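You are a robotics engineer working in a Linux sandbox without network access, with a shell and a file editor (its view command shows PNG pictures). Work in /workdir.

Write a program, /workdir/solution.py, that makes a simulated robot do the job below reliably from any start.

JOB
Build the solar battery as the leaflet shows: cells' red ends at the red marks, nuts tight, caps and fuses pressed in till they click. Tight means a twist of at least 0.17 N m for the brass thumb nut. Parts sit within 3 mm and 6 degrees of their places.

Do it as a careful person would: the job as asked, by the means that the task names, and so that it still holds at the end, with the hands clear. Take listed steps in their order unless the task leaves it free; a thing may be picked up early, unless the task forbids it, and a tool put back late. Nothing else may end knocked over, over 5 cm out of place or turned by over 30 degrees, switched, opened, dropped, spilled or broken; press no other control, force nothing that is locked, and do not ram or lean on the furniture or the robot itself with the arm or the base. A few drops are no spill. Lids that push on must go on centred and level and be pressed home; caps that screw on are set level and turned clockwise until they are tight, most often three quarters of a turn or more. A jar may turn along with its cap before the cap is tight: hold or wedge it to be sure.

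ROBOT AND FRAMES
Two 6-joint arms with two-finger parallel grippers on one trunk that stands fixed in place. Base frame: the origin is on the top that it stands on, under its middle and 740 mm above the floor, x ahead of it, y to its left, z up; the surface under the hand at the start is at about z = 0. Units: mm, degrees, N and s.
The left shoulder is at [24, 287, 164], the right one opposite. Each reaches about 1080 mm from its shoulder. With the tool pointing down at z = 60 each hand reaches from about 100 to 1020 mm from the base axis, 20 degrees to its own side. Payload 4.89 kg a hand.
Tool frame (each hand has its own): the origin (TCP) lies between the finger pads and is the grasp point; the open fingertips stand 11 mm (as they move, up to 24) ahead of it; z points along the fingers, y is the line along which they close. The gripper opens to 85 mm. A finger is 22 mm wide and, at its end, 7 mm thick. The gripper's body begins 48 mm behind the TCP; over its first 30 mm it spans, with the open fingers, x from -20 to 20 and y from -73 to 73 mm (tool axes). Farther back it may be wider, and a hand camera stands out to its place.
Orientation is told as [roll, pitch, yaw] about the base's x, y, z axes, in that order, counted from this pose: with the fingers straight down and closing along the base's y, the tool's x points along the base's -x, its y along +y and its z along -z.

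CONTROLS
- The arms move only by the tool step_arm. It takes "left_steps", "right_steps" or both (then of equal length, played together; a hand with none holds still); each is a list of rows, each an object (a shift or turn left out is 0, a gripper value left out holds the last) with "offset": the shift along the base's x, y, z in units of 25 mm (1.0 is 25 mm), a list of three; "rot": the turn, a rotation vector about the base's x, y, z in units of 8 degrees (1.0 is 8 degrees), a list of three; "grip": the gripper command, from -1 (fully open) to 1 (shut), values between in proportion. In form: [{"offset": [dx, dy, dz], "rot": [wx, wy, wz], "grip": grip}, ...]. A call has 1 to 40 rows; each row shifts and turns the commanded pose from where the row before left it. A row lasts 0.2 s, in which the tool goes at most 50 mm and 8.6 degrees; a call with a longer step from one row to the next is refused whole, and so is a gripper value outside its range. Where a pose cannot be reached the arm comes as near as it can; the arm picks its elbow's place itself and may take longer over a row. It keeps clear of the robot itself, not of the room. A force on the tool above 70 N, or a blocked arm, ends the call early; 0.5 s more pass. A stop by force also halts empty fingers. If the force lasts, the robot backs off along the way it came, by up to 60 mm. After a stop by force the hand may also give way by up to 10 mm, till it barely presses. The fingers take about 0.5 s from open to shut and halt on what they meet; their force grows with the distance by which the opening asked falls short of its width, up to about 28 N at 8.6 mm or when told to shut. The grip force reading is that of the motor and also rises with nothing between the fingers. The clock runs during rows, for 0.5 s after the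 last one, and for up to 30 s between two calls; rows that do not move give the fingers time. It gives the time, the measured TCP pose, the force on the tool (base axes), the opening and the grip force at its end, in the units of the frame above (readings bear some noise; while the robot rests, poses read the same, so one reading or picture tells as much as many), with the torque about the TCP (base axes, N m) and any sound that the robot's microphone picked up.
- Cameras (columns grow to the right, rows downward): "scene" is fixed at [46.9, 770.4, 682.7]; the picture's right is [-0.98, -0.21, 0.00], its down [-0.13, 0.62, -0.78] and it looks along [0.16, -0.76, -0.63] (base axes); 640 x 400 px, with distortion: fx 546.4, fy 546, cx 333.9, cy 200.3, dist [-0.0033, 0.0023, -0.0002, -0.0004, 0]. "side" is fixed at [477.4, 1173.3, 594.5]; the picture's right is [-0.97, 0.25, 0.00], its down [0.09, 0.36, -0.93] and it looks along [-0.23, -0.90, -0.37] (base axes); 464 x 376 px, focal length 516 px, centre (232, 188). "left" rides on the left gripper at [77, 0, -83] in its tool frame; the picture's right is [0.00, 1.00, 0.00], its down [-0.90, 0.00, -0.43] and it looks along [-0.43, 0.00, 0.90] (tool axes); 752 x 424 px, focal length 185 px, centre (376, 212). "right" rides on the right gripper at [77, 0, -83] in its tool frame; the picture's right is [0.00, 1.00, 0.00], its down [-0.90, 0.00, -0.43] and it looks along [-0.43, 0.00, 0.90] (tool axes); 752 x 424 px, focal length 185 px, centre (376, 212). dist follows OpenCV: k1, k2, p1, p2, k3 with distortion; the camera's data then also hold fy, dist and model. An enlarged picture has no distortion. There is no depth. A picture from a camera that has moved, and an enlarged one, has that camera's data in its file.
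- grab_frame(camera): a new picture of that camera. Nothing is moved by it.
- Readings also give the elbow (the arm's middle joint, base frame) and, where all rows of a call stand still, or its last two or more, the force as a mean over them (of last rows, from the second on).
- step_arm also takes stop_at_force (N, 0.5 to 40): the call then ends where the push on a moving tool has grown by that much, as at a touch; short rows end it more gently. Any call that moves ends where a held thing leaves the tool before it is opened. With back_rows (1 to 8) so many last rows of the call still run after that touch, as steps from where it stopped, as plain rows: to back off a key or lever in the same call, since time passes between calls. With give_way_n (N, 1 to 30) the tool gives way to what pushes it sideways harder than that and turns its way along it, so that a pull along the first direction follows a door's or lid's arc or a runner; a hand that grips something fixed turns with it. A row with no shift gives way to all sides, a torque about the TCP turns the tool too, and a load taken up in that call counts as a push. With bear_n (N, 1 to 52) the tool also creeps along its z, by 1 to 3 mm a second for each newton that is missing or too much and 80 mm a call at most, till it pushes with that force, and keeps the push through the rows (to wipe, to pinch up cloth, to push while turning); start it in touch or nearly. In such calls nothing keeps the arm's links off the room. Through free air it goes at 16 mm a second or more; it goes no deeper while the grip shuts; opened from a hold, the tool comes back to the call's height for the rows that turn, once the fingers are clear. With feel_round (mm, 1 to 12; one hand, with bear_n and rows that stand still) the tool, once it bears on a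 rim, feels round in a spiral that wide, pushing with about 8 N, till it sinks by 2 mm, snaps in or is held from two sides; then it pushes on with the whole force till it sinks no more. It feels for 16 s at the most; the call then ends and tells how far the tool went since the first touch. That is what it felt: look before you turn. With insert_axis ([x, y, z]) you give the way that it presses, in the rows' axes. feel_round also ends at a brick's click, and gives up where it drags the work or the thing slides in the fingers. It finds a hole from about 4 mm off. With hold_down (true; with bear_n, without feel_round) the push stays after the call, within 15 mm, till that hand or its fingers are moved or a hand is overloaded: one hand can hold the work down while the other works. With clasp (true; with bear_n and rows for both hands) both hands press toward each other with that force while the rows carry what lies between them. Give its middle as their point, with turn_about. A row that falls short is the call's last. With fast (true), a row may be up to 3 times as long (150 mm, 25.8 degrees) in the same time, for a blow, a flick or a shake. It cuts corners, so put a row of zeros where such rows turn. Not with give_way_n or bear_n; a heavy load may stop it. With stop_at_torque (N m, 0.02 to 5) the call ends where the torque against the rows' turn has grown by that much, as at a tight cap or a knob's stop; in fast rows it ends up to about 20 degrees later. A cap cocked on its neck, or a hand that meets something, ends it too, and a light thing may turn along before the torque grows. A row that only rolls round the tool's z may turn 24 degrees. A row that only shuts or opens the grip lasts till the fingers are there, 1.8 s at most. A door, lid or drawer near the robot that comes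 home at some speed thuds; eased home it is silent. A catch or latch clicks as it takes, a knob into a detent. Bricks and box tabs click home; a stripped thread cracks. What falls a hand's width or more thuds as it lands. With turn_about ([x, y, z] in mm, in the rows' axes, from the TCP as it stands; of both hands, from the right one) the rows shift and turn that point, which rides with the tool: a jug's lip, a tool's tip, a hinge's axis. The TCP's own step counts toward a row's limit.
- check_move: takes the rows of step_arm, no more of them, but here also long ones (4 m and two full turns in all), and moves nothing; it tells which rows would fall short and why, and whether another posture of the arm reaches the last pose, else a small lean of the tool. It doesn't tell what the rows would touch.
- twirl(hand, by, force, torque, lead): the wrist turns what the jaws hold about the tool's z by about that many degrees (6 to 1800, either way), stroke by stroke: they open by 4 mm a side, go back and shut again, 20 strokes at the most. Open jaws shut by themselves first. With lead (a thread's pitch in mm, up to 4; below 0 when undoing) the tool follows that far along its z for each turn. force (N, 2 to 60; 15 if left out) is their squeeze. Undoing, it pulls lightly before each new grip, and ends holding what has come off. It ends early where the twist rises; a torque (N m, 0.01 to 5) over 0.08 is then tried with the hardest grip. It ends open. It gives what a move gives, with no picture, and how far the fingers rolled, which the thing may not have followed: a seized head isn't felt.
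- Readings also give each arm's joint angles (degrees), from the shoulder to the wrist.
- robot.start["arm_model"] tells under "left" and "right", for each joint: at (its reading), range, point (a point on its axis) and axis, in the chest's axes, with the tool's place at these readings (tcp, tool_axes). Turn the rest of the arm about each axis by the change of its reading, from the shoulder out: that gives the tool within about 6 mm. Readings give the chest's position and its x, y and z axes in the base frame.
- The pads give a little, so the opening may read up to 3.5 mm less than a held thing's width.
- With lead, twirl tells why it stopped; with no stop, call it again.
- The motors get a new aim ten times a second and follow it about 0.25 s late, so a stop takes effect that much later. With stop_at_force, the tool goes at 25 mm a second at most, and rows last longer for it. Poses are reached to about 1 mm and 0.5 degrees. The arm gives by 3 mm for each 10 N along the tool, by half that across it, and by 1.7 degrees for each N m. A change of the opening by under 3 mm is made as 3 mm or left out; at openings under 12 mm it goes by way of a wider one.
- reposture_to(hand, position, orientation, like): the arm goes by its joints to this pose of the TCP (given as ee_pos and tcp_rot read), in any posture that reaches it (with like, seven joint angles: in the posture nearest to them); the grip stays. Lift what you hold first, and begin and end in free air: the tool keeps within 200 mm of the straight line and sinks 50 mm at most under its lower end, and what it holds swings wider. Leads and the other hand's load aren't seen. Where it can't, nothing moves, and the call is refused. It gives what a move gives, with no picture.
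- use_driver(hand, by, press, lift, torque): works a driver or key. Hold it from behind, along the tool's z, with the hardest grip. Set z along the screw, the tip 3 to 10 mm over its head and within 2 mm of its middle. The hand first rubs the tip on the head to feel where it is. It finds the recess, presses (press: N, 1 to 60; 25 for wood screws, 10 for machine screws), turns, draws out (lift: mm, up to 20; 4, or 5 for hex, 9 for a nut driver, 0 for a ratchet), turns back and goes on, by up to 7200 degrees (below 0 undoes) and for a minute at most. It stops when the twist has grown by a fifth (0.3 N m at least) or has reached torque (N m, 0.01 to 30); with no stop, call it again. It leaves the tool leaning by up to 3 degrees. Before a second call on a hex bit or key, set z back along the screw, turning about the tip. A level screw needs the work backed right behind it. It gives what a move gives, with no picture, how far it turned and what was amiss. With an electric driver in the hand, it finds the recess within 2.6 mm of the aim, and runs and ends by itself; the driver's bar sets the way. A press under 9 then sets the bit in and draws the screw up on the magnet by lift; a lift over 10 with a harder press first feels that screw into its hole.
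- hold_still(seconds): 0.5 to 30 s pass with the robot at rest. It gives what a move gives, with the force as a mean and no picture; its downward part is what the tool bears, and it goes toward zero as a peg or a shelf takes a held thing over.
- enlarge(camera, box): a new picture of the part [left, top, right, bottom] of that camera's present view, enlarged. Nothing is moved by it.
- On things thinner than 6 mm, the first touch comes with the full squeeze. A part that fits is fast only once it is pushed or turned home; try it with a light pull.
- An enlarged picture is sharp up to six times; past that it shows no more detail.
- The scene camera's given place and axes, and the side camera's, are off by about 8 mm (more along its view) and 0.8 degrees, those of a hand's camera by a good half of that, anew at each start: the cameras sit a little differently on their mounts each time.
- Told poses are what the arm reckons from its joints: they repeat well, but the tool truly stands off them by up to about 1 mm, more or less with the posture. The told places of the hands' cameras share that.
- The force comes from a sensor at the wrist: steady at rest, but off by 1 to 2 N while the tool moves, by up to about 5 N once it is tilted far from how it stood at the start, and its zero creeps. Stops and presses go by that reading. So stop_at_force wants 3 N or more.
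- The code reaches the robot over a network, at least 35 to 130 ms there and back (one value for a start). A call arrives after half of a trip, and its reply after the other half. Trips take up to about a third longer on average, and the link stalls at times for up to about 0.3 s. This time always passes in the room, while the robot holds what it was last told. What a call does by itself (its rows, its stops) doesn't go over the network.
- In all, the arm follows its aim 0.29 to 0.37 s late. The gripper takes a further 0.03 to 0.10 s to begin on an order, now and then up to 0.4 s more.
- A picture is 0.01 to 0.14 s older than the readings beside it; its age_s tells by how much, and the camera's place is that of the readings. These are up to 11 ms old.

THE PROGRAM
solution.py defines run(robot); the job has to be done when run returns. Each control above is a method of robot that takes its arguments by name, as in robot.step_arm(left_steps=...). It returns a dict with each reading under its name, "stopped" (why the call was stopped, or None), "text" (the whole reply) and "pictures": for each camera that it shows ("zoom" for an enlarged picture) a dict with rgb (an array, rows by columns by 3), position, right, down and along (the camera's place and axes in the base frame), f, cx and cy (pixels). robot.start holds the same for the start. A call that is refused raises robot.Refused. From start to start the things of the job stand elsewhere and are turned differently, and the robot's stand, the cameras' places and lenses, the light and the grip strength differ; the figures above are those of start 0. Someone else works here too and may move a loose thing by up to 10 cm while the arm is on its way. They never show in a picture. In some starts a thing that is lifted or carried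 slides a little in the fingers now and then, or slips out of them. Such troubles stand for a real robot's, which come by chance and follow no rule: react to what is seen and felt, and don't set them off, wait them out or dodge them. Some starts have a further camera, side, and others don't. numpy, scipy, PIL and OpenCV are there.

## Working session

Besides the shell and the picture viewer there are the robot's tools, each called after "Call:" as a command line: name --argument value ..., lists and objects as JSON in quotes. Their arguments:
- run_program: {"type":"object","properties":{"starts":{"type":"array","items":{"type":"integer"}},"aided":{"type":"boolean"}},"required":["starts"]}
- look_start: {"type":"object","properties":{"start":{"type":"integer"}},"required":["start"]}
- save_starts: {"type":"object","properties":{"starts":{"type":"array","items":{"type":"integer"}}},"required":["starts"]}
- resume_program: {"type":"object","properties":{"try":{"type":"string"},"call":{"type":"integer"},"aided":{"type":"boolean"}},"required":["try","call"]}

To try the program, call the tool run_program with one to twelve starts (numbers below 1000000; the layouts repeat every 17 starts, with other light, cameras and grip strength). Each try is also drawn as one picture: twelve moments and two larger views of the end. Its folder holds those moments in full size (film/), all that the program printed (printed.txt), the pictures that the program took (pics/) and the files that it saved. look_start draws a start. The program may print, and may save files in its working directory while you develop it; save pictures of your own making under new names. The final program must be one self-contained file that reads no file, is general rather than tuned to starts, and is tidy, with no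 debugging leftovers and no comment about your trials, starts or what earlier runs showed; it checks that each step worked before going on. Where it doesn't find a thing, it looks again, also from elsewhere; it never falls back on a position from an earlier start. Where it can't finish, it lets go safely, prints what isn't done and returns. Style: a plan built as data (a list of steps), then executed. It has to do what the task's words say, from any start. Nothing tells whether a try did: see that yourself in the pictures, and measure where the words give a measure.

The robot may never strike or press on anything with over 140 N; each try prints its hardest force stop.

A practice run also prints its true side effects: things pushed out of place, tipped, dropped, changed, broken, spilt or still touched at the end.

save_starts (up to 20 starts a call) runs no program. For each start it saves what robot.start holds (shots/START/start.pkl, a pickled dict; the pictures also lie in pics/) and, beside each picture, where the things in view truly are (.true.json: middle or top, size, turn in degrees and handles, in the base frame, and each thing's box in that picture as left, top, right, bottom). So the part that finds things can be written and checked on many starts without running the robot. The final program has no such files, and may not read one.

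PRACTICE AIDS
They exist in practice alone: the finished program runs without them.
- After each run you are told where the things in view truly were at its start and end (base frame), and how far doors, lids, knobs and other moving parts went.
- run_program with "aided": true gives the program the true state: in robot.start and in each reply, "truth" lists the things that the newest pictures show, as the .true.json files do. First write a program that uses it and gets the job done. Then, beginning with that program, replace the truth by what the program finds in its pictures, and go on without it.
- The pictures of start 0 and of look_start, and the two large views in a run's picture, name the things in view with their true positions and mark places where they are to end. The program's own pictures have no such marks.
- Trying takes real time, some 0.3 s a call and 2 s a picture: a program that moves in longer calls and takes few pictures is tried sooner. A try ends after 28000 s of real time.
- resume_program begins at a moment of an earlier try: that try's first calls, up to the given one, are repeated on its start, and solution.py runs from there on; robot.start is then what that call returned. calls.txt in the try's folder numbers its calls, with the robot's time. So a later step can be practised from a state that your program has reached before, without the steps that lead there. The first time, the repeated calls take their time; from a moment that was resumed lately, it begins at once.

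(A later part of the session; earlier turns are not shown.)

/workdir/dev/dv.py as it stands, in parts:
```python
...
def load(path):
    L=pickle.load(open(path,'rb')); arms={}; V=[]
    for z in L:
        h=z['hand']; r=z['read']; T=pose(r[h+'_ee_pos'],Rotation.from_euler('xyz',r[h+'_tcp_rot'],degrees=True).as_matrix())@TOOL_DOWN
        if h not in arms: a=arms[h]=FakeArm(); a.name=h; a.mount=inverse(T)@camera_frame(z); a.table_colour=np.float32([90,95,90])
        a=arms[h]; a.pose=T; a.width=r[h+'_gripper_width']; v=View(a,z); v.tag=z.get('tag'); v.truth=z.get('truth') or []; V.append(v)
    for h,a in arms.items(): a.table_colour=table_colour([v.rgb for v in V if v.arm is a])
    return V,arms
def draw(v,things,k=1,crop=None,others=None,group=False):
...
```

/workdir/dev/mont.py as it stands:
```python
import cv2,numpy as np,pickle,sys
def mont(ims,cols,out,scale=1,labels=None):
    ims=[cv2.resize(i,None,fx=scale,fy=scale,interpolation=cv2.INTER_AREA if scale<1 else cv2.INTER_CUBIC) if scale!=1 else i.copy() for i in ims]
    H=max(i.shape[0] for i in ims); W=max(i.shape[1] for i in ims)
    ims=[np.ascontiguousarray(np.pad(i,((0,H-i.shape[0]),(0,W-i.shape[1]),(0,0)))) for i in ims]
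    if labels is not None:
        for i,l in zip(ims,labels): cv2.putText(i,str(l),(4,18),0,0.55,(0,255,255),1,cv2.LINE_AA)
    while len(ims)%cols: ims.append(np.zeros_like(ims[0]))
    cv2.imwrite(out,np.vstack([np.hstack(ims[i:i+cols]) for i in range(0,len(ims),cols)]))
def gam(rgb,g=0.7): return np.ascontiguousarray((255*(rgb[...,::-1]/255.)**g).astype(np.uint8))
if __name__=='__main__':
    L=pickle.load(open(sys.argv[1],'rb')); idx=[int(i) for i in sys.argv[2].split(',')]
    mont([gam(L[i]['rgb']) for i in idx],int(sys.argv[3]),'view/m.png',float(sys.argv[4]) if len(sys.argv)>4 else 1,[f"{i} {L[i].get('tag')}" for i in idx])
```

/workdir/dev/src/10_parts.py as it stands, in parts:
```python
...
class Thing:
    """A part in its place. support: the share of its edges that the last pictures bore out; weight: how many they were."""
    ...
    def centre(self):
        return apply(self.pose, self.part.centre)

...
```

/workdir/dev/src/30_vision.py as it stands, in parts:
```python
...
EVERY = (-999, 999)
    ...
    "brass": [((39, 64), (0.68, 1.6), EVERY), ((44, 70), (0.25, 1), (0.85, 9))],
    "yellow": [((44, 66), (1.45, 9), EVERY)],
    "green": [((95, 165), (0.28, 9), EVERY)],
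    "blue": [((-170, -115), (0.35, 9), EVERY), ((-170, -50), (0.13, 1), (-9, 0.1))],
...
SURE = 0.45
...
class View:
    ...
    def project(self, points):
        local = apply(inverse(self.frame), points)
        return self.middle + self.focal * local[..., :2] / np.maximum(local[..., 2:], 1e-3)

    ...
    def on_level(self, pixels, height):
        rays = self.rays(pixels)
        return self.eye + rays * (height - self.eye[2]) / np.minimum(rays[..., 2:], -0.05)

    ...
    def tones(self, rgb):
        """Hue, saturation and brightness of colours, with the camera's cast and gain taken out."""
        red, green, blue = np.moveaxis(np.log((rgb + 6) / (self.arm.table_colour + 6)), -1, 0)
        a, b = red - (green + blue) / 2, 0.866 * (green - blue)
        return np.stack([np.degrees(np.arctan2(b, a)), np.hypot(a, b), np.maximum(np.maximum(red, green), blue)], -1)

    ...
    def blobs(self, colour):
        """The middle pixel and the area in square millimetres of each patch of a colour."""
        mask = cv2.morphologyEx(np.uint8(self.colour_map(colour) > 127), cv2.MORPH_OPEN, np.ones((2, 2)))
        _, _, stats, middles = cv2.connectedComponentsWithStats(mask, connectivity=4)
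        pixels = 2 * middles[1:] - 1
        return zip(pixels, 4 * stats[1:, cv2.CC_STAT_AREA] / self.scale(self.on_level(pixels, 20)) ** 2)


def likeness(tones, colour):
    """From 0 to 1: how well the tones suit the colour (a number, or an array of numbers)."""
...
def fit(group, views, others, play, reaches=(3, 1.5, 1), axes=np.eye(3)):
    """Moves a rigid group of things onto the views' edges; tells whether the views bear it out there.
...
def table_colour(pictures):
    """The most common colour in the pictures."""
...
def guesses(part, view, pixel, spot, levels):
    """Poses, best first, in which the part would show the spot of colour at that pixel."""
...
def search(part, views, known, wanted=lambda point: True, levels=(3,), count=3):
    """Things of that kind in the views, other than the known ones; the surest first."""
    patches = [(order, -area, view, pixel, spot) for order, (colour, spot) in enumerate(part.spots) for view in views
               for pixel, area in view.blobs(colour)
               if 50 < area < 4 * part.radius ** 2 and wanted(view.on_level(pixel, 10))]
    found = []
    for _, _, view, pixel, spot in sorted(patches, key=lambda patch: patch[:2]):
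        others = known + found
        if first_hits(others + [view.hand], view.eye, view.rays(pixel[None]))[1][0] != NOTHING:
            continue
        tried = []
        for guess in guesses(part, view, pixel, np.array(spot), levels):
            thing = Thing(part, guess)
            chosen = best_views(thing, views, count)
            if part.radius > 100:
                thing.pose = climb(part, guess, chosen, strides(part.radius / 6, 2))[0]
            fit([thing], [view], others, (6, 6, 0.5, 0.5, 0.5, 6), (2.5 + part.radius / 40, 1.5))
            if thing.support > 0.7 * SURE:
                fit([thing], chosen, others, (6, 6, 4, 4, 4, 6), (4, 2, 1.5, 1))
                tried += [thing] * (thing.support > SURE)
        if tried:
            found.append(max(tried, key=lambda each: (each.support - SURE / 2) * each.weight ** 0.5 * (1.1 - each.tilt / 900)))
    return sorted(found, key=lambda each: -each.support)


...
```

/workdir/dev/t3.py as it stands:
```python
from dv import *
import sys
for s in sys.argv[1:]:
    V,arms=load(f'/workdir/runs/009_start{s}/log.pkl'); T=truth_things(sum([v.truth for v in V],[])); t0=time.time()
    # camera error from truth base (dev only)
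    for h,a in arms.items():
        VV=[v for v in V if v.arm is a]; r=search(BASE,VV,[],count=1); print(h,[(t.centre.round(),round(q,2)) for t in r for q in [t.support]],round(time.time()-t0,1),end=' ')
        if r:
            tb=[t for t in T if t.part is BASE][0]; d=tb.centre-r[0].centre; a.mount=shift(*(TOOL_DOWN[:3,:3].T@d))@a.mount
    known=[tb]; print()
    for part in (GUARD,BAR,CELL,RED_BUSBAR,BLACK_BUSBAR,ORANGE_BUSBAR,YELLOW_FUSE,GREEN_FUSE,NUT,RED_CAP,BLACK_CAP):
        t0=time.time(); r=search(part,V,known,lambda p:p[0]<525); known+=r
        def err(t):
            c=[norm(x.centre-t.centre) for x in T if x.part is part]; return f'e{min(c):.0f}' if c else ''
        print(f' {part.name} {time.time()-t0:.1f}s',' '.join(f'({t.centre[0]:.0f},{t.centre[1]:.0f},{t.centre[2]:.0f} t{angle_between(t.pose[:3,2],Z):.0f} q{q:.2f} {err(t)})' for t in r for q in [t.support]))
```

```bash
cd /workdir; python3 - <<'E'
import re
p='dev/src/30_vision.py'; s=open(p).read()
s=s.replace("""                fit([thing], chosen, others, (6, 6, 4, 4, 4, 6), (4, 2, 1.5, 1))
                tried += [thing] * (thing.support > SURE)
""","""                if fit([thing], chosen, others, (6, 6, 4, 4, 4, 6), (4, 2, 1.5, 1)):
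                    tried.append(thing)
""")
open(p,'w').write(s)
E
cd dev; python3 t3.py 5 1 3 7; cat surv1.py; cat xlib.py
```

```text
left [(array([388.,  61.,  60.]), np.float64(0.8))] 0.3 right [(array([400.,  61.,  46.]), np.float64(0.86))] 0.5 
 guard 1.6s (366,-323,37 t1 q0.69 e4)
 clamp bar 0.2s (357,-214,15 t9 q0.48 e9)
 cell 0.8s (426,433,51 t1 q0.57 e1) (450,266,50 t1 q0.55 e2) (450,347,50 t1 q0.53 e2)
 red busbar 0.7s (354,260,11 t4 q0.68 e1)
 black busbar 1.0s (324,376,12 t2 q0.65 e2)
 orange busbar 1.2s (324,436,13 t1 q0.75 e3) (283,139,6 t1 q0.68 e1)
 yellow fuse 0.3s 
 green fuse 0.2s (438,-118,6 t90 q0.58 )
 thumb nut 1.2s (162,-128,4 t8 q0.84 e6) (187,458,15 t83 q0.64 e4) (136,239,11 t9 q0.64 e4) (258,393,16 t5 q0.61 e1) (182,192,9 t3 q0.60 e1) (292,-156,13 t2 q0.48 e5)
 red cap 0.3s (344,-160,16 t8 q0.69 )
 black cap 1.0s (396,-160,16 t7 q0.59 ) (181,690,12 t95 q0.53 )
left [(array([375., 369.,  56.]), np.float64(0.84))] 0.4 right [] 0.5 
 guard 1.2s (358,-24,41 t2 q0.58 e7)
 clamp bar 0.3s (363,84,12 t2 q0.45 e2)
 cell 1.9s (451,726,48 t1 q0.62 e4) (450,646,50 t1 q0.58 e3) (455,552,49 t1 q0.58 e3)
 red busbar 1.0s (324,615,11 t3 q0.83 e1)
 black busbar 1.1s (325,675,10 t0 q0.80 e1)
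 orange busbar 3.6s (324,735,14 t4 q0.93 e3) (306,543,13 t2 q0.83 e2)
 yellow fuse 0.5s 
 green fuse 0.2s 
 thumb nut 0.9s (138,699,8 t3 q0.87 e2) (151,550,10 t2 q0.83 e1) (153,166,11 t4 q0.81 e3) (255,596,15 t3 q0.80 e0) (292,140,16 t6 q0.59 e1)
 red cap 0.4s (344,138,13 t13 q0.54 )
 black cap 0.8s (391,193,9 t8 q0.61 )
left [(array([343., -32.,  48.]), np.float64(0.86))] 0.3 right [(array([347., -37.,  50.]), np.float64(0.86))] 0.6 
 guard 1.7s (363,-424,42 t2 q0.87 e2)
 clamp bar 0.4s (364,-318,10 t93 q0.59 e3) (364,-313,11 t3 q0.52 e2)
 cell 0.7s (451,326,50 t1 q0.58 e2) (451,245,49 t0 q0.56 e3) (450,165,50 t1 q0.46 e2)
 red busbar 0.6s (342,198,10 t4 q0.78 e1) (325,334,8 t175 q0.45 e137)
 black busbar 0.7s (325,276,12 t1 q0.67 e2)
 orange busbar 0.7s (325,155,9 t1 q0.82 e2)
 yellow fuse 0.3s 
 green fuse 0.1s 
 thumb nut 1.0s (171,132,8 t4 q0.84 e2) (274,-251,16 t3 q0.83 e1) (180,-224,10 t7 q0.81 e1) (254,179,14 t4 q0.77 e1)
 red cap 0.1s (344,-260,14 t7 q0.74 )
 black cap 1.0s (415,-270,15 t10 q0.72 )
left [(array([401., 256.,  52.]), np.float64(0.85))] 0.3 right [] 0.3 
 guard 1.9s (361,-122,42 t0 q0.72 e5)
 clamp bar 0.2s (364,-15,11 t3 q0.56 e1)
 cell 0.7s (433,617,50 t1 q0.59 e2) (451,464,49 t1 q0.58 e3) (451,545,51 t1 q0.58 e2)
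 red busbar 0.9s (325,516,11 t4 q0.76 e1) (276,337,4 t4 q0.67 e185)
 black busbar 0.8s (325,576,11 t3 q0.72 e1)
 orange busbar 2.4s (326,636,10 t1 q0.79 e1)
 yellow fuse 0.4s 
 green fuse 0.1s 
 thumb nut 1.1s (261,532,13 t6 q0.78 e3) (160,622,7 t2 q0.78 e3) (240,42,19 t4 q0.77 e4) (190,417,10 t89 q0.60 e2) (291,46,11 t4 q0.58 e7)
 red cap 0.2s (343,42,19 t5 q0.73 ) (320,-480,12 t91 q0.57 )
 black cap 0.7s (414,23,18 t6 q0.65 )
import pickle,time
def camera_frame(p): return pose(p['position'],np.array([p['right'],p['down'],p['along']]).T)
def run(robot):
    arms={n:Arm(robot,n) for n in('left','right')}; log=[]; t0=time.time()
    def snap(a,P,k,tag):
        C=a.pose@a.mount; q=apply(inverse(C),P); c=a.picture_size/2+a.focal*q[:2]/q[2]; half=a.picture_size/2/k
        c=np.clip(c,half,a.picture_size-half); r=robot.enlarge(camera=a.name,box=[int(round(v)) for v in np.r_[c-half,c+half]])
        z=dict(r['pictures']['zoom']); z.update(tag=tag,hand=a.name,tool=a.pose,read={k:v for k,v in a.reply.items() if k not in('pictures','text','truth')},truth=r.get('truth')); log.append(z)
    def go(a,T):
        ok=a.follow(a.path(a.aim,T,6))
        if not ok: print('short',a.name,T[:3,3],a.reply['text'][:200])
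    L,R=arms['left'],arms['right']
    view=lambda y,yaw=0: shift(370,y,340)@turn(Z,yaw)@turn(Y,0)@TOOL_DOWN
    go(R,view(-520))
    for a,ys in((L,(660,400,140)),(R,(-130,-400))):
        if a is R: go(L,view(600))
        for y in ys:
            go(a,view(y))
            for x in(170,400): snap(a,[x,y,0],2.5,f'{a.name} {x} {y}')
    pickle.dump(log,open('log.pkl','wb')); print('real',round(time.time()-t0),'robot',R.reply['clock'],time.strftime('%H:%M:%S'))
import numpy as np, cv2, pickle, os
from scipy.spatial.transform import Rotation as Rot
R0=np.diag([-1.,1,-1])
def RM(rpy): return Rot.from_euler('xyz',rpy,degrees=True).as_matrix()@R0
def Rz(a): return Rot.from_euler('z',a,degrees=True).as_matrix()
def Ry(a): return Rot.from_euler('y',a,degrees=True).as_matrix()
def Rx(a): return Rot.from_euler('x',a,degrees=True).as_matrix()
def tool(yaw,tilt=0): return Rz(yaw)@Ry(tilt)@R0
CAM=np.array([77.,0,-83])
class X:
    def __init__(s,robot): s.rb=robot; s.r=robot.start; s.log=[]; s.truth={}
    def pose(s,h): return np.array(s.r[h+'_ee_pos']),RM(s.r[h+'_tcp_rot'])
    def show(s,h,tag=''):
        r=s.r; print(tag,h,r[h+'_ee_pos'],r[h+'_tcp_rot'],'F',r[h+'_ft_force'],'T',r[h+'_ft_torque'],'w',r[h+'_gripper_width'],r[h+'_grip_force'],'t',r['clock'], s.extra())
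    def extra(s):
        return [l.replace('the force on the tool changed by as much as was asked; the commanded pose now lies on the row\'s line, as far along as the tool got','FORCE') for l in s.r['text'].split('\n') if not l.startswith(('left_','right_','chest','clock','left joints','right joints'))]
    def rows(s,h,rows,**kw):
        s.r=s.rb.step_arm(**{h+'_steps':rows},**kw); return s.r
    def go(s,h,p,R=None,step=40,grip=None,turn=None,**kw):
        p0,Rc=s.pose(h)
        if R is None: R=Rc
        d=np.array(p,float)-p0; w=Rot.from_matrix(R@Rc.T).as_rotvec(degrees=True)
        if turn is not None: w=np.array([0,0,turn])
        n=int(max(np.linalg.norm(d)/step,np.linalg.norm(w)/8))+1
        rows=[{'offset':list(d/n/25),'rot':list(w/n/8)} for _ in range(n)]
        if grip is not None: rows[0]['grip']=s.g(grip)
        for i in range(0,n,40): s.rows(h,rows[i:i+40],**kw)
    def by(s,h,d,step=40,**kw):
        d=np.array(d,float); n=int(np.linalg.norm(d)/step)+1
        s.rows(h,[{'offset':list(d/n/25)} for _ in range(n)],**kw)
    def g(s,w): return float(np.clip(1-2*w/85,-1,1))
    def grip(s,h,w): s.rows(h,[{'grip':s.g(w)}])
    def camto(s,h,target,R,dist):
        along=R@np.array([-0.43,0,0.9029]); s.go(h,np.array(target)-along*dist-R@CAM,R)
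    def zoom(s,h,box,tag=''):
        r=s.rb.enlarge(camera=h,box=[int(v) for v in box]); z=dict(r['pictures']['zoom'])
        z['read']={k:v for k,v in s.r.items() if k not in('pictures','text','truth')}; z['hand']=h; z['tag']=tag; z['truth']=r.get('truth')
        s.log.append(z)
        for t in r.get('truth') or []: s.truth[(t['name'],tuple(t['centre']))]=t
        return z
    def at(s,h,P,k,tag=''):
        p,R=s.pose(h); q=R.T@(np.array(P,float)-p)-CAM
        zc=q@[-0.43,0,0.9029]; u=376+185.1*q[1]/zc; v=212+185.1*(q@[-0.9029,0,-0.43])/zc
        w,hh=376/k,212/k; u=np.clip(u,w,752-w); v=np.clip(v,hh,424-hh)
        return s.zoom(h,[u-w,v-hh,u+w,v+hh],tag)
    def save(s,n='log.pkl'): pickle.dump(s.log,open(n,'wb'))
```

View /workdir/start0/pics/000_scene.png

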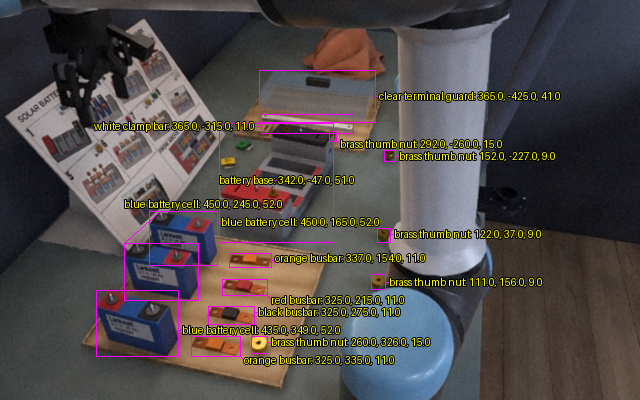

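```bash
cd /workdir/dev; cat > t5.py <<'E'
from dv import *
ims=[]
for s in (5,1,3,7):
    V,arms=load(f'/workdir/runs/009_start{s}/log.pkl')
    for part,c in ((YELLOW_FUSE,'yellow'),(GREEN_FUSE,'green')):
        L=[(a,i,px) for i,v in enumerate(V) for px,a in v.blobs(c) if a>30 and v.on_level(px,10)[0]<525]
        L.sort(key=lambda e:-e[0])
        print(s,c,[(round(a),i,V[i].on_level(px,10).round()[:2].tolist()) for a,i,px in L[:4]])
        for a,i,px in L[:1]:
            v=V[i]; G=guesses(part,v,px,np.array(part.spots[0][1]),(3,))
            T=[]
            for g in G:
                t=Thing(part,g); fit([t],[v],[],(6,6,.5,.5,.5,6),(3,1.5)); T.append(t); print('   ',round(t.tilt),round(t.support,2),t.centre.round())
            ims.append(draw(v,T[:1],4,(v.on_level(px,10),36)))
cv2.imwrite('/workdir/view/m.png',cv2.cvtColor(np.vstack([np.hstack((ims+[ims[0]*0]*8)[k*4:k*4+4]) for k in range(2)]),cv2.COLOR_RGB2BGR))
E
python3 t5.py
```

```text
5 yellow [(391, 5, [499.0, -106.0]), (286, 7, [505.0, -102.0]), (213, 9, [506.0, -100.0]), (89, 5, [284.0, -158.0])]
    0 0.23 [492. -97.  20.]
    180 0.23 [ 497. -104.   20.]
    90 0.22 [ 504. -107.   17.]
    90 0.22 [ 494. -102.   17.]
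5 green [(522, 7, [436.0, -106.0]), (518, 9, [436.0, -106.0])]
    90 0.53 [ 436. -101.    7.]
    90 0.64 [ 437. -112.    7.]
    0 0.48 [ 430. -107.   20.]
    90 0.39 [ 428. -104.   17.]
1 yellow [(406, 7, [481.0, 216.0]), (389, 3, [489.0, 213.0]), (351, 5, [488.0, 213.0]), (53, 6, [287.0, 143.0])]
    180 0.43 [478. 216.  20.]
    0 0.45 [474. 207.  20.]
    90 0.33 [479. 206.  17.]
    90 0.39 [477. 218.  17.]
1 green [(281, 7, [455.0, 165.0]), (235, 3, [464.0, 118.0]), (196, 5, [462.0, 139.0])]
    180 0.3 [455. 165.  20.]
3 yellow [(346, 7, [480.0, -193.0]), (326, 9, [481.0, -194.0]), (199, 5, [477.0, -187.0]), (48, 5, [486.0, -86.0])]
    90 0.21 [ 479. -199.   17.]
    90 0.19 [ 474. -189.   17.]
    0 0.25 [ 473. -194.   20.]
    180 0.23 [ 478. -195.   20.]
3 green [(254, 9, [455.0, -253.0]), (239, 7, [456.0, -271.0])]
    90 0.23 [ 452. -251.   17.]
    90 0.21 [ 451. -263.   17.]
7 yellow [(309, 3, [498.0, 152.0]), (292, 7, [490.0, 153.0]), (196, 5, [504.0, 153.0])]
    180 0.53 [493. 156.  20.]
    180 0.48 [494. 156.  20.]
    0 0.6 [488. 163.  20.]
    90 0.35 [486. 158.  17.]
7 green [(260, 7, [457.0, 57.0]), (257, 5, [466.0, 34.0]), (31, 3, [459.0, 42.0])]
    180 0.23 [456.  57.  20.]
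```

View /workdir/view/m.png

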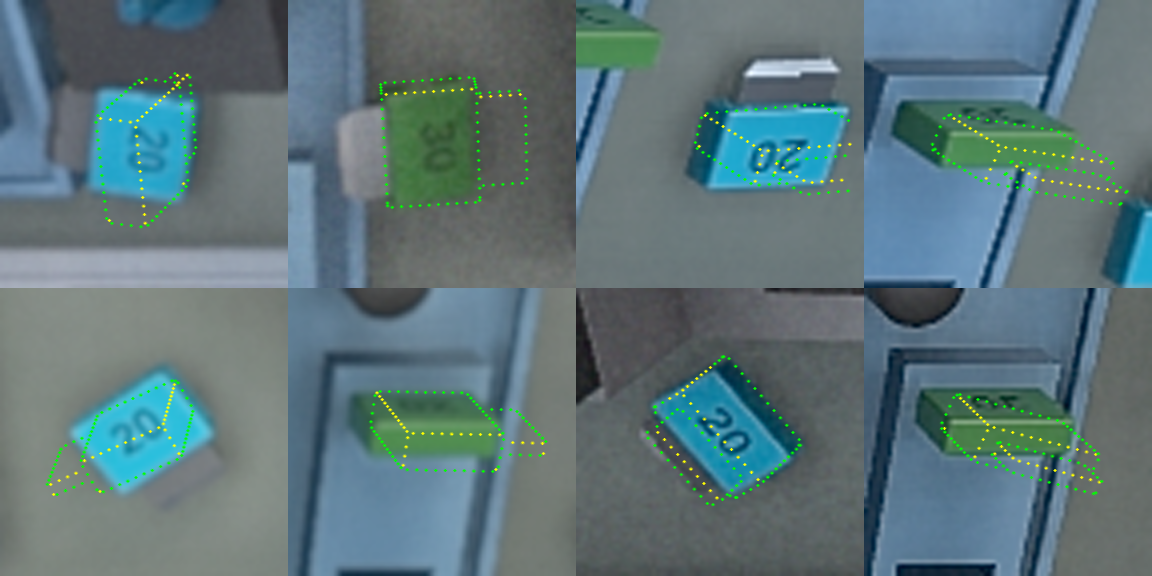

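```bash
cd /workdir/dev; cat > t6.py <<'E'
from dv import *
ims=[]
for s,c,i,P in ((5,'yellow',5,(499,-106)),(1,'yellow',7,(481,216)),(3,'yellow',7,(480,-193)),(7,'yellow',3,(498,152)),(1,'green',7,(455,165)),(3,'green',9,(455,-253))):
    V,arms=load(f'/workdir/runs/009_start{s}/log.pkl'); v=V[i]; px=v.project(np.array([*P,10.])).astype(int)
    r=30; px=np.clip(px,r,v.size-r); rgb=v.rgb[px[1]-r:px[1]+r,px[0]-r:px[0]+r]; t=v.tones(rgb.astype(np.float32)); lk=likeness(t,COLOUR_NUMBER[c])
    m=(t[...,1]>0.6)&(abs(t[...,0]-52)<15) if c=='yellow' else (t[...,1]>0.25)&(abs(t[...,0]-120)<50)
    print(s,c,v.arm.table_colour.round(),np.percentile(t[m],[5,25,50,75,95],axis=0).round(2).T.tolist(),np.median(rgb[m],0))
    ims.append(cv2.resize(np.vstack([rgb[...,::-1],np.uint8(np.dstack([lk*255]*3))]),None,fx=3,fy=3))
cv2.imwrite('/workdir/view/m.png',np.hstack(ims))
E
python3 t6.py
```

```text
5 yellow [84. 85. 79.] [[42.52, 48.1, 50.85, 51.98, 52.53], [0.71, 1.09, 1.57, 1.82, 1.96], [0.1, 0.56, 0.72, 0.77, 0.79]] [178. 135.  26.]
1 yellow [72. 72. 64.] [[45.39, 48.74, 51.14, 52.62, 53.16], [0.72, 1.15, 1.65, 2.05, 2.42], [-0.15, 0.41, 0.86, 0.9, 0.94]] [178. 132.  17.]
3 yellow [90. 99. 94.] [[44.73, 49.02, 50.88, 52.03, 52.81], [0.72, 1.21, 1.55, 1.82, 1.98], [0.25, 0.58, 0.76, 0.8, 0.81]] [200. 165.  33.]
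7 yellow [76. 78. 73.] [[44.51, 47.78, 50.52, 52.19, 53.11], [0.78, 1.1, 1.64, 2.08, 2.42], [-0.47, 0.0, 0.55, 0.62, 0.65]] [136. 101.  13.]
1 green [72. 72. 64.] [[73.19, 80.07, 104.6, 118.66, 125.34], [0.38, 0.46, 0.59, 0.67, 0.71], [-0.41, 0.03, 0.27, 0.37, 0.48]] [55. 96. 44.]
3 green [90. 99. 94.] [[73.35, 85.49, 103.94, 115.87, 118.26], [0.44, 0.48, 0.51, 0.59, 0.66], [-0.43, -0.26, 0.04, 0.1, 0.17]] [ 52. 103.  49.]
```

View /workdir/view/m.png

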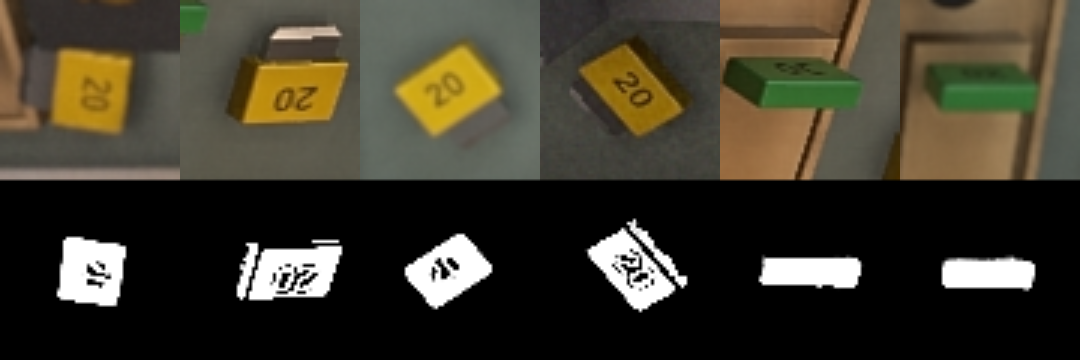

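```bash
cd /workdir/dev; python3 - <<'E'
p='src/30_vision.py'; s=open(p).read()
s=s.replace('"yellow": [((44, 66), (1.45, 9), EVERY)],','"yellow": [((43, 66), (1.1, 9), EVERY)],')
s=s.replace('"green": [((95, 165), (0.28, 9), EVERY)],','"green": [((68, 165), (0.3, 9), EVERY)],')
open(p,'w').write(s)
E
sed -i 's/cv2.cvtColor(\(np.vstack.*\),cv2.COLOR_RGB2BGR))/\1)/' t5.py; python3 t5.py
```

```text
5 yellow [(522, 1, [246.0, 386.0]), (493, 5, [499.0, -105.0]), (485, 0, [246.0, 387.0]), (464, 4, [244.0, 413.0])]
    0 0.36 [245. 391.  20.]
    0 0.37 [244. 397.  20.]
    180 0.28 [243. 386.  20.]
    90 0.13 [250. 388.  17.]
5 green [(515, 9, [436.0, -106.0]), (508, 7, [436.0, -106.0])]
    0 0.41 [ 430. -121.   20.]
    180 0.27 [ 434. -112.   20.]
    90 0.5 [ 437. -110.    7.]
    90 0.37 [ 435. -100.    7.]
1 yellow [(531, 7, [482.0, 215.0]), (497, 3, [489.0, 213.0]), (475, 2, [152.0, 158.0]), (466, 5, [487.0, 213.0])]
    0 0.49 [473. 202.  20.]
    180 0.38 [478. 213.  20.]
    90 0.49 [476. 217.   7.]
    90 0.38 [486. 215.   7.]
1 green [(457, 7, [453.0, 160.0]), (387, 3, [462.0, 122.0]), (361, 5, [460.0, 139.0])]
    1 0.61 [445. 146.  20.]
    180 0.49 [450. 155.  20.]
    90 0.44 [448. 158.  17.]
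    90 0.4 [448. 147.  17.]
3 yellow [(671, 2, [193.0, 660.0]), (499, 9, [479.0, -195.0]), (489, 7, [479.0, -193.0]), (462, 3, [248.0, 175.0])]
    0 0.24 [193. 650.  20.]
    0 0.3 [200. 652.  20.]
    90 0.34 [189. 665.   8.]
    90 0.26 [196. 658.   8.]
3 green [(424, 7, [455.0, -271.0]), (412, 9, [455.0, -254.0])]
    1 0.6 [ 447. -266.   20.]
    180 0.5 [ 451. -270.   20.]
    90 0.34 [ 449. -264.   17.]
    90 0.3 [ 448. -272.   17.]
7 yellow [(548, 3, [496.0, 154.0]), (510, 7, [487.0, 153.0]), (403, 5, [246.0, 39.0]), (395, 3, [269.0, 535.0])]
    0 0.65 [487. 163.  20.]
    180 0.54 [493. 157.  20.]
    90 0.48 [500. 147.   7.]
    90 0.53 [493. 159.   8.]
7 green [(448, 7, [454.0, 55.0]), (402, 5, [464.0, 35.0]), (59, 3, [459.0, 42.0])]
    0 0.57 [447.  45.  20.]
    180 0.5 [452.  51.  20.]
    90 0.54 [450.  56.  17.]
    90 0.5 [450.  45.  17.]
```

View /workdir/view/m.png

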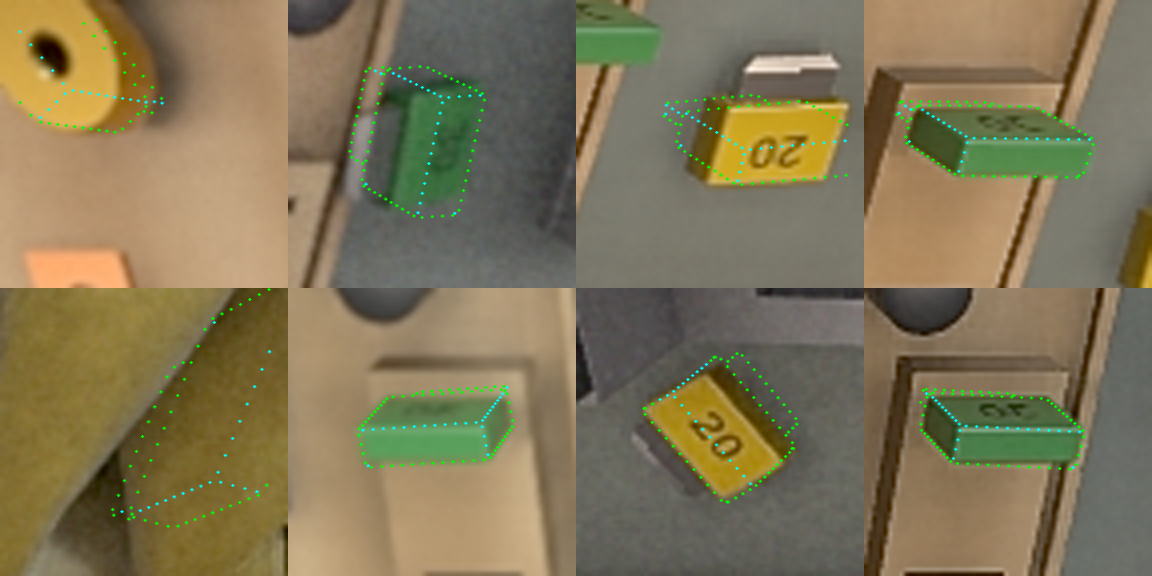

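```bash
cd /workdir; cat runs/009_start5/printed.txt | tail -5; python3 - <<'E'
import pickle,json,glob,numpy as np
for s in range(17):
    st=pickle.load(open(f'shots/{s}/start.pkl','rb')); T={}
    for f in glob.glob(f'shots/{s}/pics/*.true.json'):
        d=json.load(open(f)); d=d if isinstance(d,list) else d.get('things',d)
        for t in d: T[(t['name'],tuple(t.get('centre',t.get('top',[0,0,0]))))]=t
    C=np.array([k[1] for k in T]); b=[k[1] for k in T if 'base' in k[0]]
    print(s,np.round(st['left_ee_pos']),np.round(st['right_ee_pos']),'base',b,'y',C[:,1].min(),C[:,1].max(),'x',C[:,0].min(),C[:,0].max(),sorted({k[0] for k in T if not any(w in k[0] for w in('base','cell','busbar','nut','guard','bar'))}))
E
```

```text
real 24 robot 20.7 09:04:18
0 [540. 154. 282.] [ 543. -386.  362.] base [(342.0, -47.0, 51.0)] y -425.0 349.0 x 70.0 450.0 []
1 [208. 923. 292.] [474.  24. 312.] base [(373.0, 371.0, 51.0)] y -25.0 735.0 x 64.0 454.0 []
2 [551. 104. 302.] [ 574. -361.  300.] base [(338.0, -74.0, 51.0)] y -425.0 367.0 x 132.0 464.0 []
3 [533. 176. 355.] [ 512. -316.  320.] base [(349.0, -32.0, 51.0)] y -425.0 335.0 x 54.0 450.0 []
4 [535. 170. 331.] [ 520. -306.  336.] base [(428.0, -39.0, 51.0)] y -425.0 335.0 x 89.0 450.0 []
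5 [649. 436. 285.] [ 548. -118.  296.] base [(399.0, 55.0, 51.0)] y -325.0 458.0 x 139.0 450.0 []
6 [543. 140. 353.] [ 549. -369.  376.] base [(306.0, -71.0, 51.0)] y -425.0 389.0 x 173.0 470.0 []
7 [351. 889. 303.] [474.  25. 324.] base [(394.0, 256.0, 51.0)] y -125.0 635.0 x 67.0 450.0 []
8 [609. 123. 275.] [ 588. -376.  270.] base [(343.0, -84.0, 51.0)] y -425.0 407.0 x 113.0 450.0 []
9 [555.  81. 333.] [ 549. -328.  318.] base [(362.0, -49.0, 51.0)] y -425.0 335.0 x 125.0 450.0 []
10 [546. 131. 310.] [ 573. -425.  348.] base [(367.0, -46.0, 51.0)] y -425.0 354.0 x 143.0 484.0 []
11 [541. 148. 356.] [ 460. -390.  342.] base [(390.0, -60.0, 51.0)] y -425.0 383.0 x 152.0 450.0 []
12 [602. 226. 352.] [ 517. -317.  357.] base [(390.0, -60.0, 51.0)] y -425.0 335.0 x 160.0 450.0 []
13 [550. 110. 328.] [ 634. -394.  294.] base [(311.0, -83.0, 51.0)] y -425.0 368.0 x 74.0 450.0 ['red post cap']
14 [497. 414. 331.] [558. -66. 313.] base [(390.0, 90.0, 51.0)] y -260.0 485.0 x 144.0 450.0 []
15 [546. 130. 314.] [ 490. -389.  310.] base [(433.0, -54.0, 51.0)] y -425.0 335.0 x 74.0 450.0 []
16 [588. 162. 320.] [ 601. -295.  318.] base [(328.0, -50.0, 51.0)] y -425.0 353.0 x 170.0 460.0 []
```

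```bash
cd /workdir; ls runs/009_start5 runs/009_start5/pics | head -50; cat runs/009_start5/calls.txt | head; cat runs/009_start5/pics/*zoom*.json | head -c 900; du -sh runs; df -h . | tail -1; cat dev/mont.py; tail -30 runs/013*/printed.txt | cut -c1-330
```

```text
runs/009_start5:
calls.txt
film
film.png
log.pkl
pics
printed.txt
solution.py

runs/009_start5/pics:
000_left.json
000_left.png
000_right.json
000_right.png
000_scene.json
000_scene.png
000_side.json
000_side.png
004_zoom.json
004_zoom.png
005_zoom.json
005_zoom.png
007_zoom.json
007_zoom.png
008_zoom.json
008_zoom.png
011_zoom.json
011_zoom.png
012_zoom.json
012_zoom.png
016_zoom.json
016_zoom.png
017_zoom.json
017_zoom.png
019_zoom.json
019_zoom.png
020_zoom.json
020_zoom.png
1 3.3 s step_arm
2 6.4 s step_arm
3 6.4 s enlarge
4 6.5 s enlarge
5 8.8 s step_arm
6 8.9 s enlarge
7 9.0 s enlarge
8 11.5 s step_arm
9 11.6 s enlarge
10 11.6 s enlarge
{"position": [292.4, 658.2, 422.3], "right": [-0.0016, 1.0, 0.0007], "down": [0.9015, 0.0012, 0.4327], "along": [0.4327, 0.0013, -0.9015], "f": 461.6, "cx": 372.3, "cy": 528.8, "age_s": 0.041}{"position": [292.4, 658.1, 422.4], "right": [-0.0016, 1.0, 0.0009], "down": [0.9019, 0.0011, 0.432], "along": [0.432, 0.0015, -0.9019], "f": 461.6, "cx": 374.8, "cy": 304.3, "age_s": 0.021}{"position": [291.9, 398.4, 422.5], "right": [-0.0014, 1.0, 0.0028], "down": [0.9017, 0.0001, 0.4323], "along": [0.4323, 0.0032, -0.9017], "f": 461.6, "cx": 376.0, "cy": 528.8, "age_s": 0.039}{"position": [292.0, 398.6, 422.5], "right": [-0.0014, 1.0, 0.0017], "down": [0.9018, 0.0006, 0.4322], "along": [0.4322, 0.0021, -0.9018], "f": 461.6, "cx": 377.2, "cy": 304.3, "age_s": 0.029}{"position": [292.2, 137.6, 422.5], "right": [-0.0015, 1.0, 0.0003], "down": [0.9019, 0.0013, 0.4318], "along": [0.4318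, 0.0009, -0.90333M	runs
/dev/vda        252G  1.8G   80G   3% /
import cv2,numpy as np,pickle,sys
def mont(ims,cols,out,scale=1,labels=None):
    ims=[cv2.resize(i,None,fx=scale,fy=scale,interpolation=cv2.INTER_AREA if scale<1 else cv2.INTER_CUBIC) if scale!=1 else i.copy() for i in ims]
    H=max(i.shape[0] for i in ims); W=max(i.shape[1] for i in ims)
    ims=[np.ascontiguousarray(np.pad(i,((0,H-i.shape[0]),(0,W-i.shape[1]),(0,0)))) for i in ims]
    if labels is not None:
        for i,l in zip(ims,labels): cv2.putText(i,str(l),(4,18),0,0.55,(0,255,255),1,cv2.LINE_AA)
    while len(ims)%cols: ims.append(np.zeros_like(ims[0]))
    cv2.imwrite(out,np.vstack([np.hstack(ims[i:i+cols]) for i in range(0,len(ims),cols)]))
def gam(rgb,g=0.7): return np.ascontiguousarray((255*(rgb[...,::-1]/255.)**g).astype(np.uint8))
if __name__=='__main__':
    L=pickle.load(open(sys.argv[1],'rb')); idx=[int(i) for i in sys.argv[2].split(',')]
    mont([gam(L[i]['rgb']) for i in idx],int(sys.argv[3]),'view/m.png',float(sys.argv[4]) if len(sys.argv)>4 else 1,[f"{i} {L[i].get('tag')}" for i in idx])
over [291.8, -258.5, 199.9] F [-0.6, 0.6, 0.0] Tz 0.03 w 40.0 q6 -29.5 t 206.8 []
shut [292.8, -258.3, 39.0] F [-0.6, 0.7, 0.7] Tz 0.0 w 23.9 q6 -29.6 t 210.7 []
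down [423.3, -58.3, 132.9] F [-1.1, 0.8, 1.1] Tz 0.03 w 23.9 q6 130.1 t 220.8 ['stopped in row 4 (left hand): FORCE']
bear8 [423.4, -58.4, 132.9] F [-2.7, 2.0, 7.1] Tz 0.03 w 23.9 q6 130.1 t 222.6 []
feel [423.7, -64.6, 128.6] F [2.5, 6.0, 6.9] Tz 0.01 w 23.9 q6 131.3 t 239.6 ['the left tool went since the first touch: [0.2, -6.1, -4.4]']
twirl [423.7, -60.2, 124.2] F [-0.6, 0.5, 0.0] Tz 0.01 w 35.9 q6 -149.7 t 306.4 ['fingers rolled: 1180.0', 'strokes: 7']
twirl [423.1, -59.9, 122.2] F [-1.2, 0.1, -0.2] Tz 0.02 w 35.9 q6 -149.1 t 369.9 ['fingers rolled: 900.0', 'strokes: 6']
twirl [423.5, -59.4, 122.0] F [-0.1, 0.5, -0.7] Tz 0.04 w 36.4 q6 -86.7 t 393.3 ['fingers rolled: 79.0', 'strokes: 3', 'stopped: the twist at the wrist rose to the torque asked for']
regrip [423.6, -59.3, 122.5] F [0.4, -0.5, 0.4] Tz 0.06 w 23.1 q6 39.9 t 398.5 []
torque [423.5, -59.7, 122.5] F [-0.5, 1.1, -0.8] Tz -0.01 w 23.1 q6 38.5 t 399.6 ['stopped in row 3 (left hand): the torque grew by the amount asked; the commanded pose is now the measured one']
```

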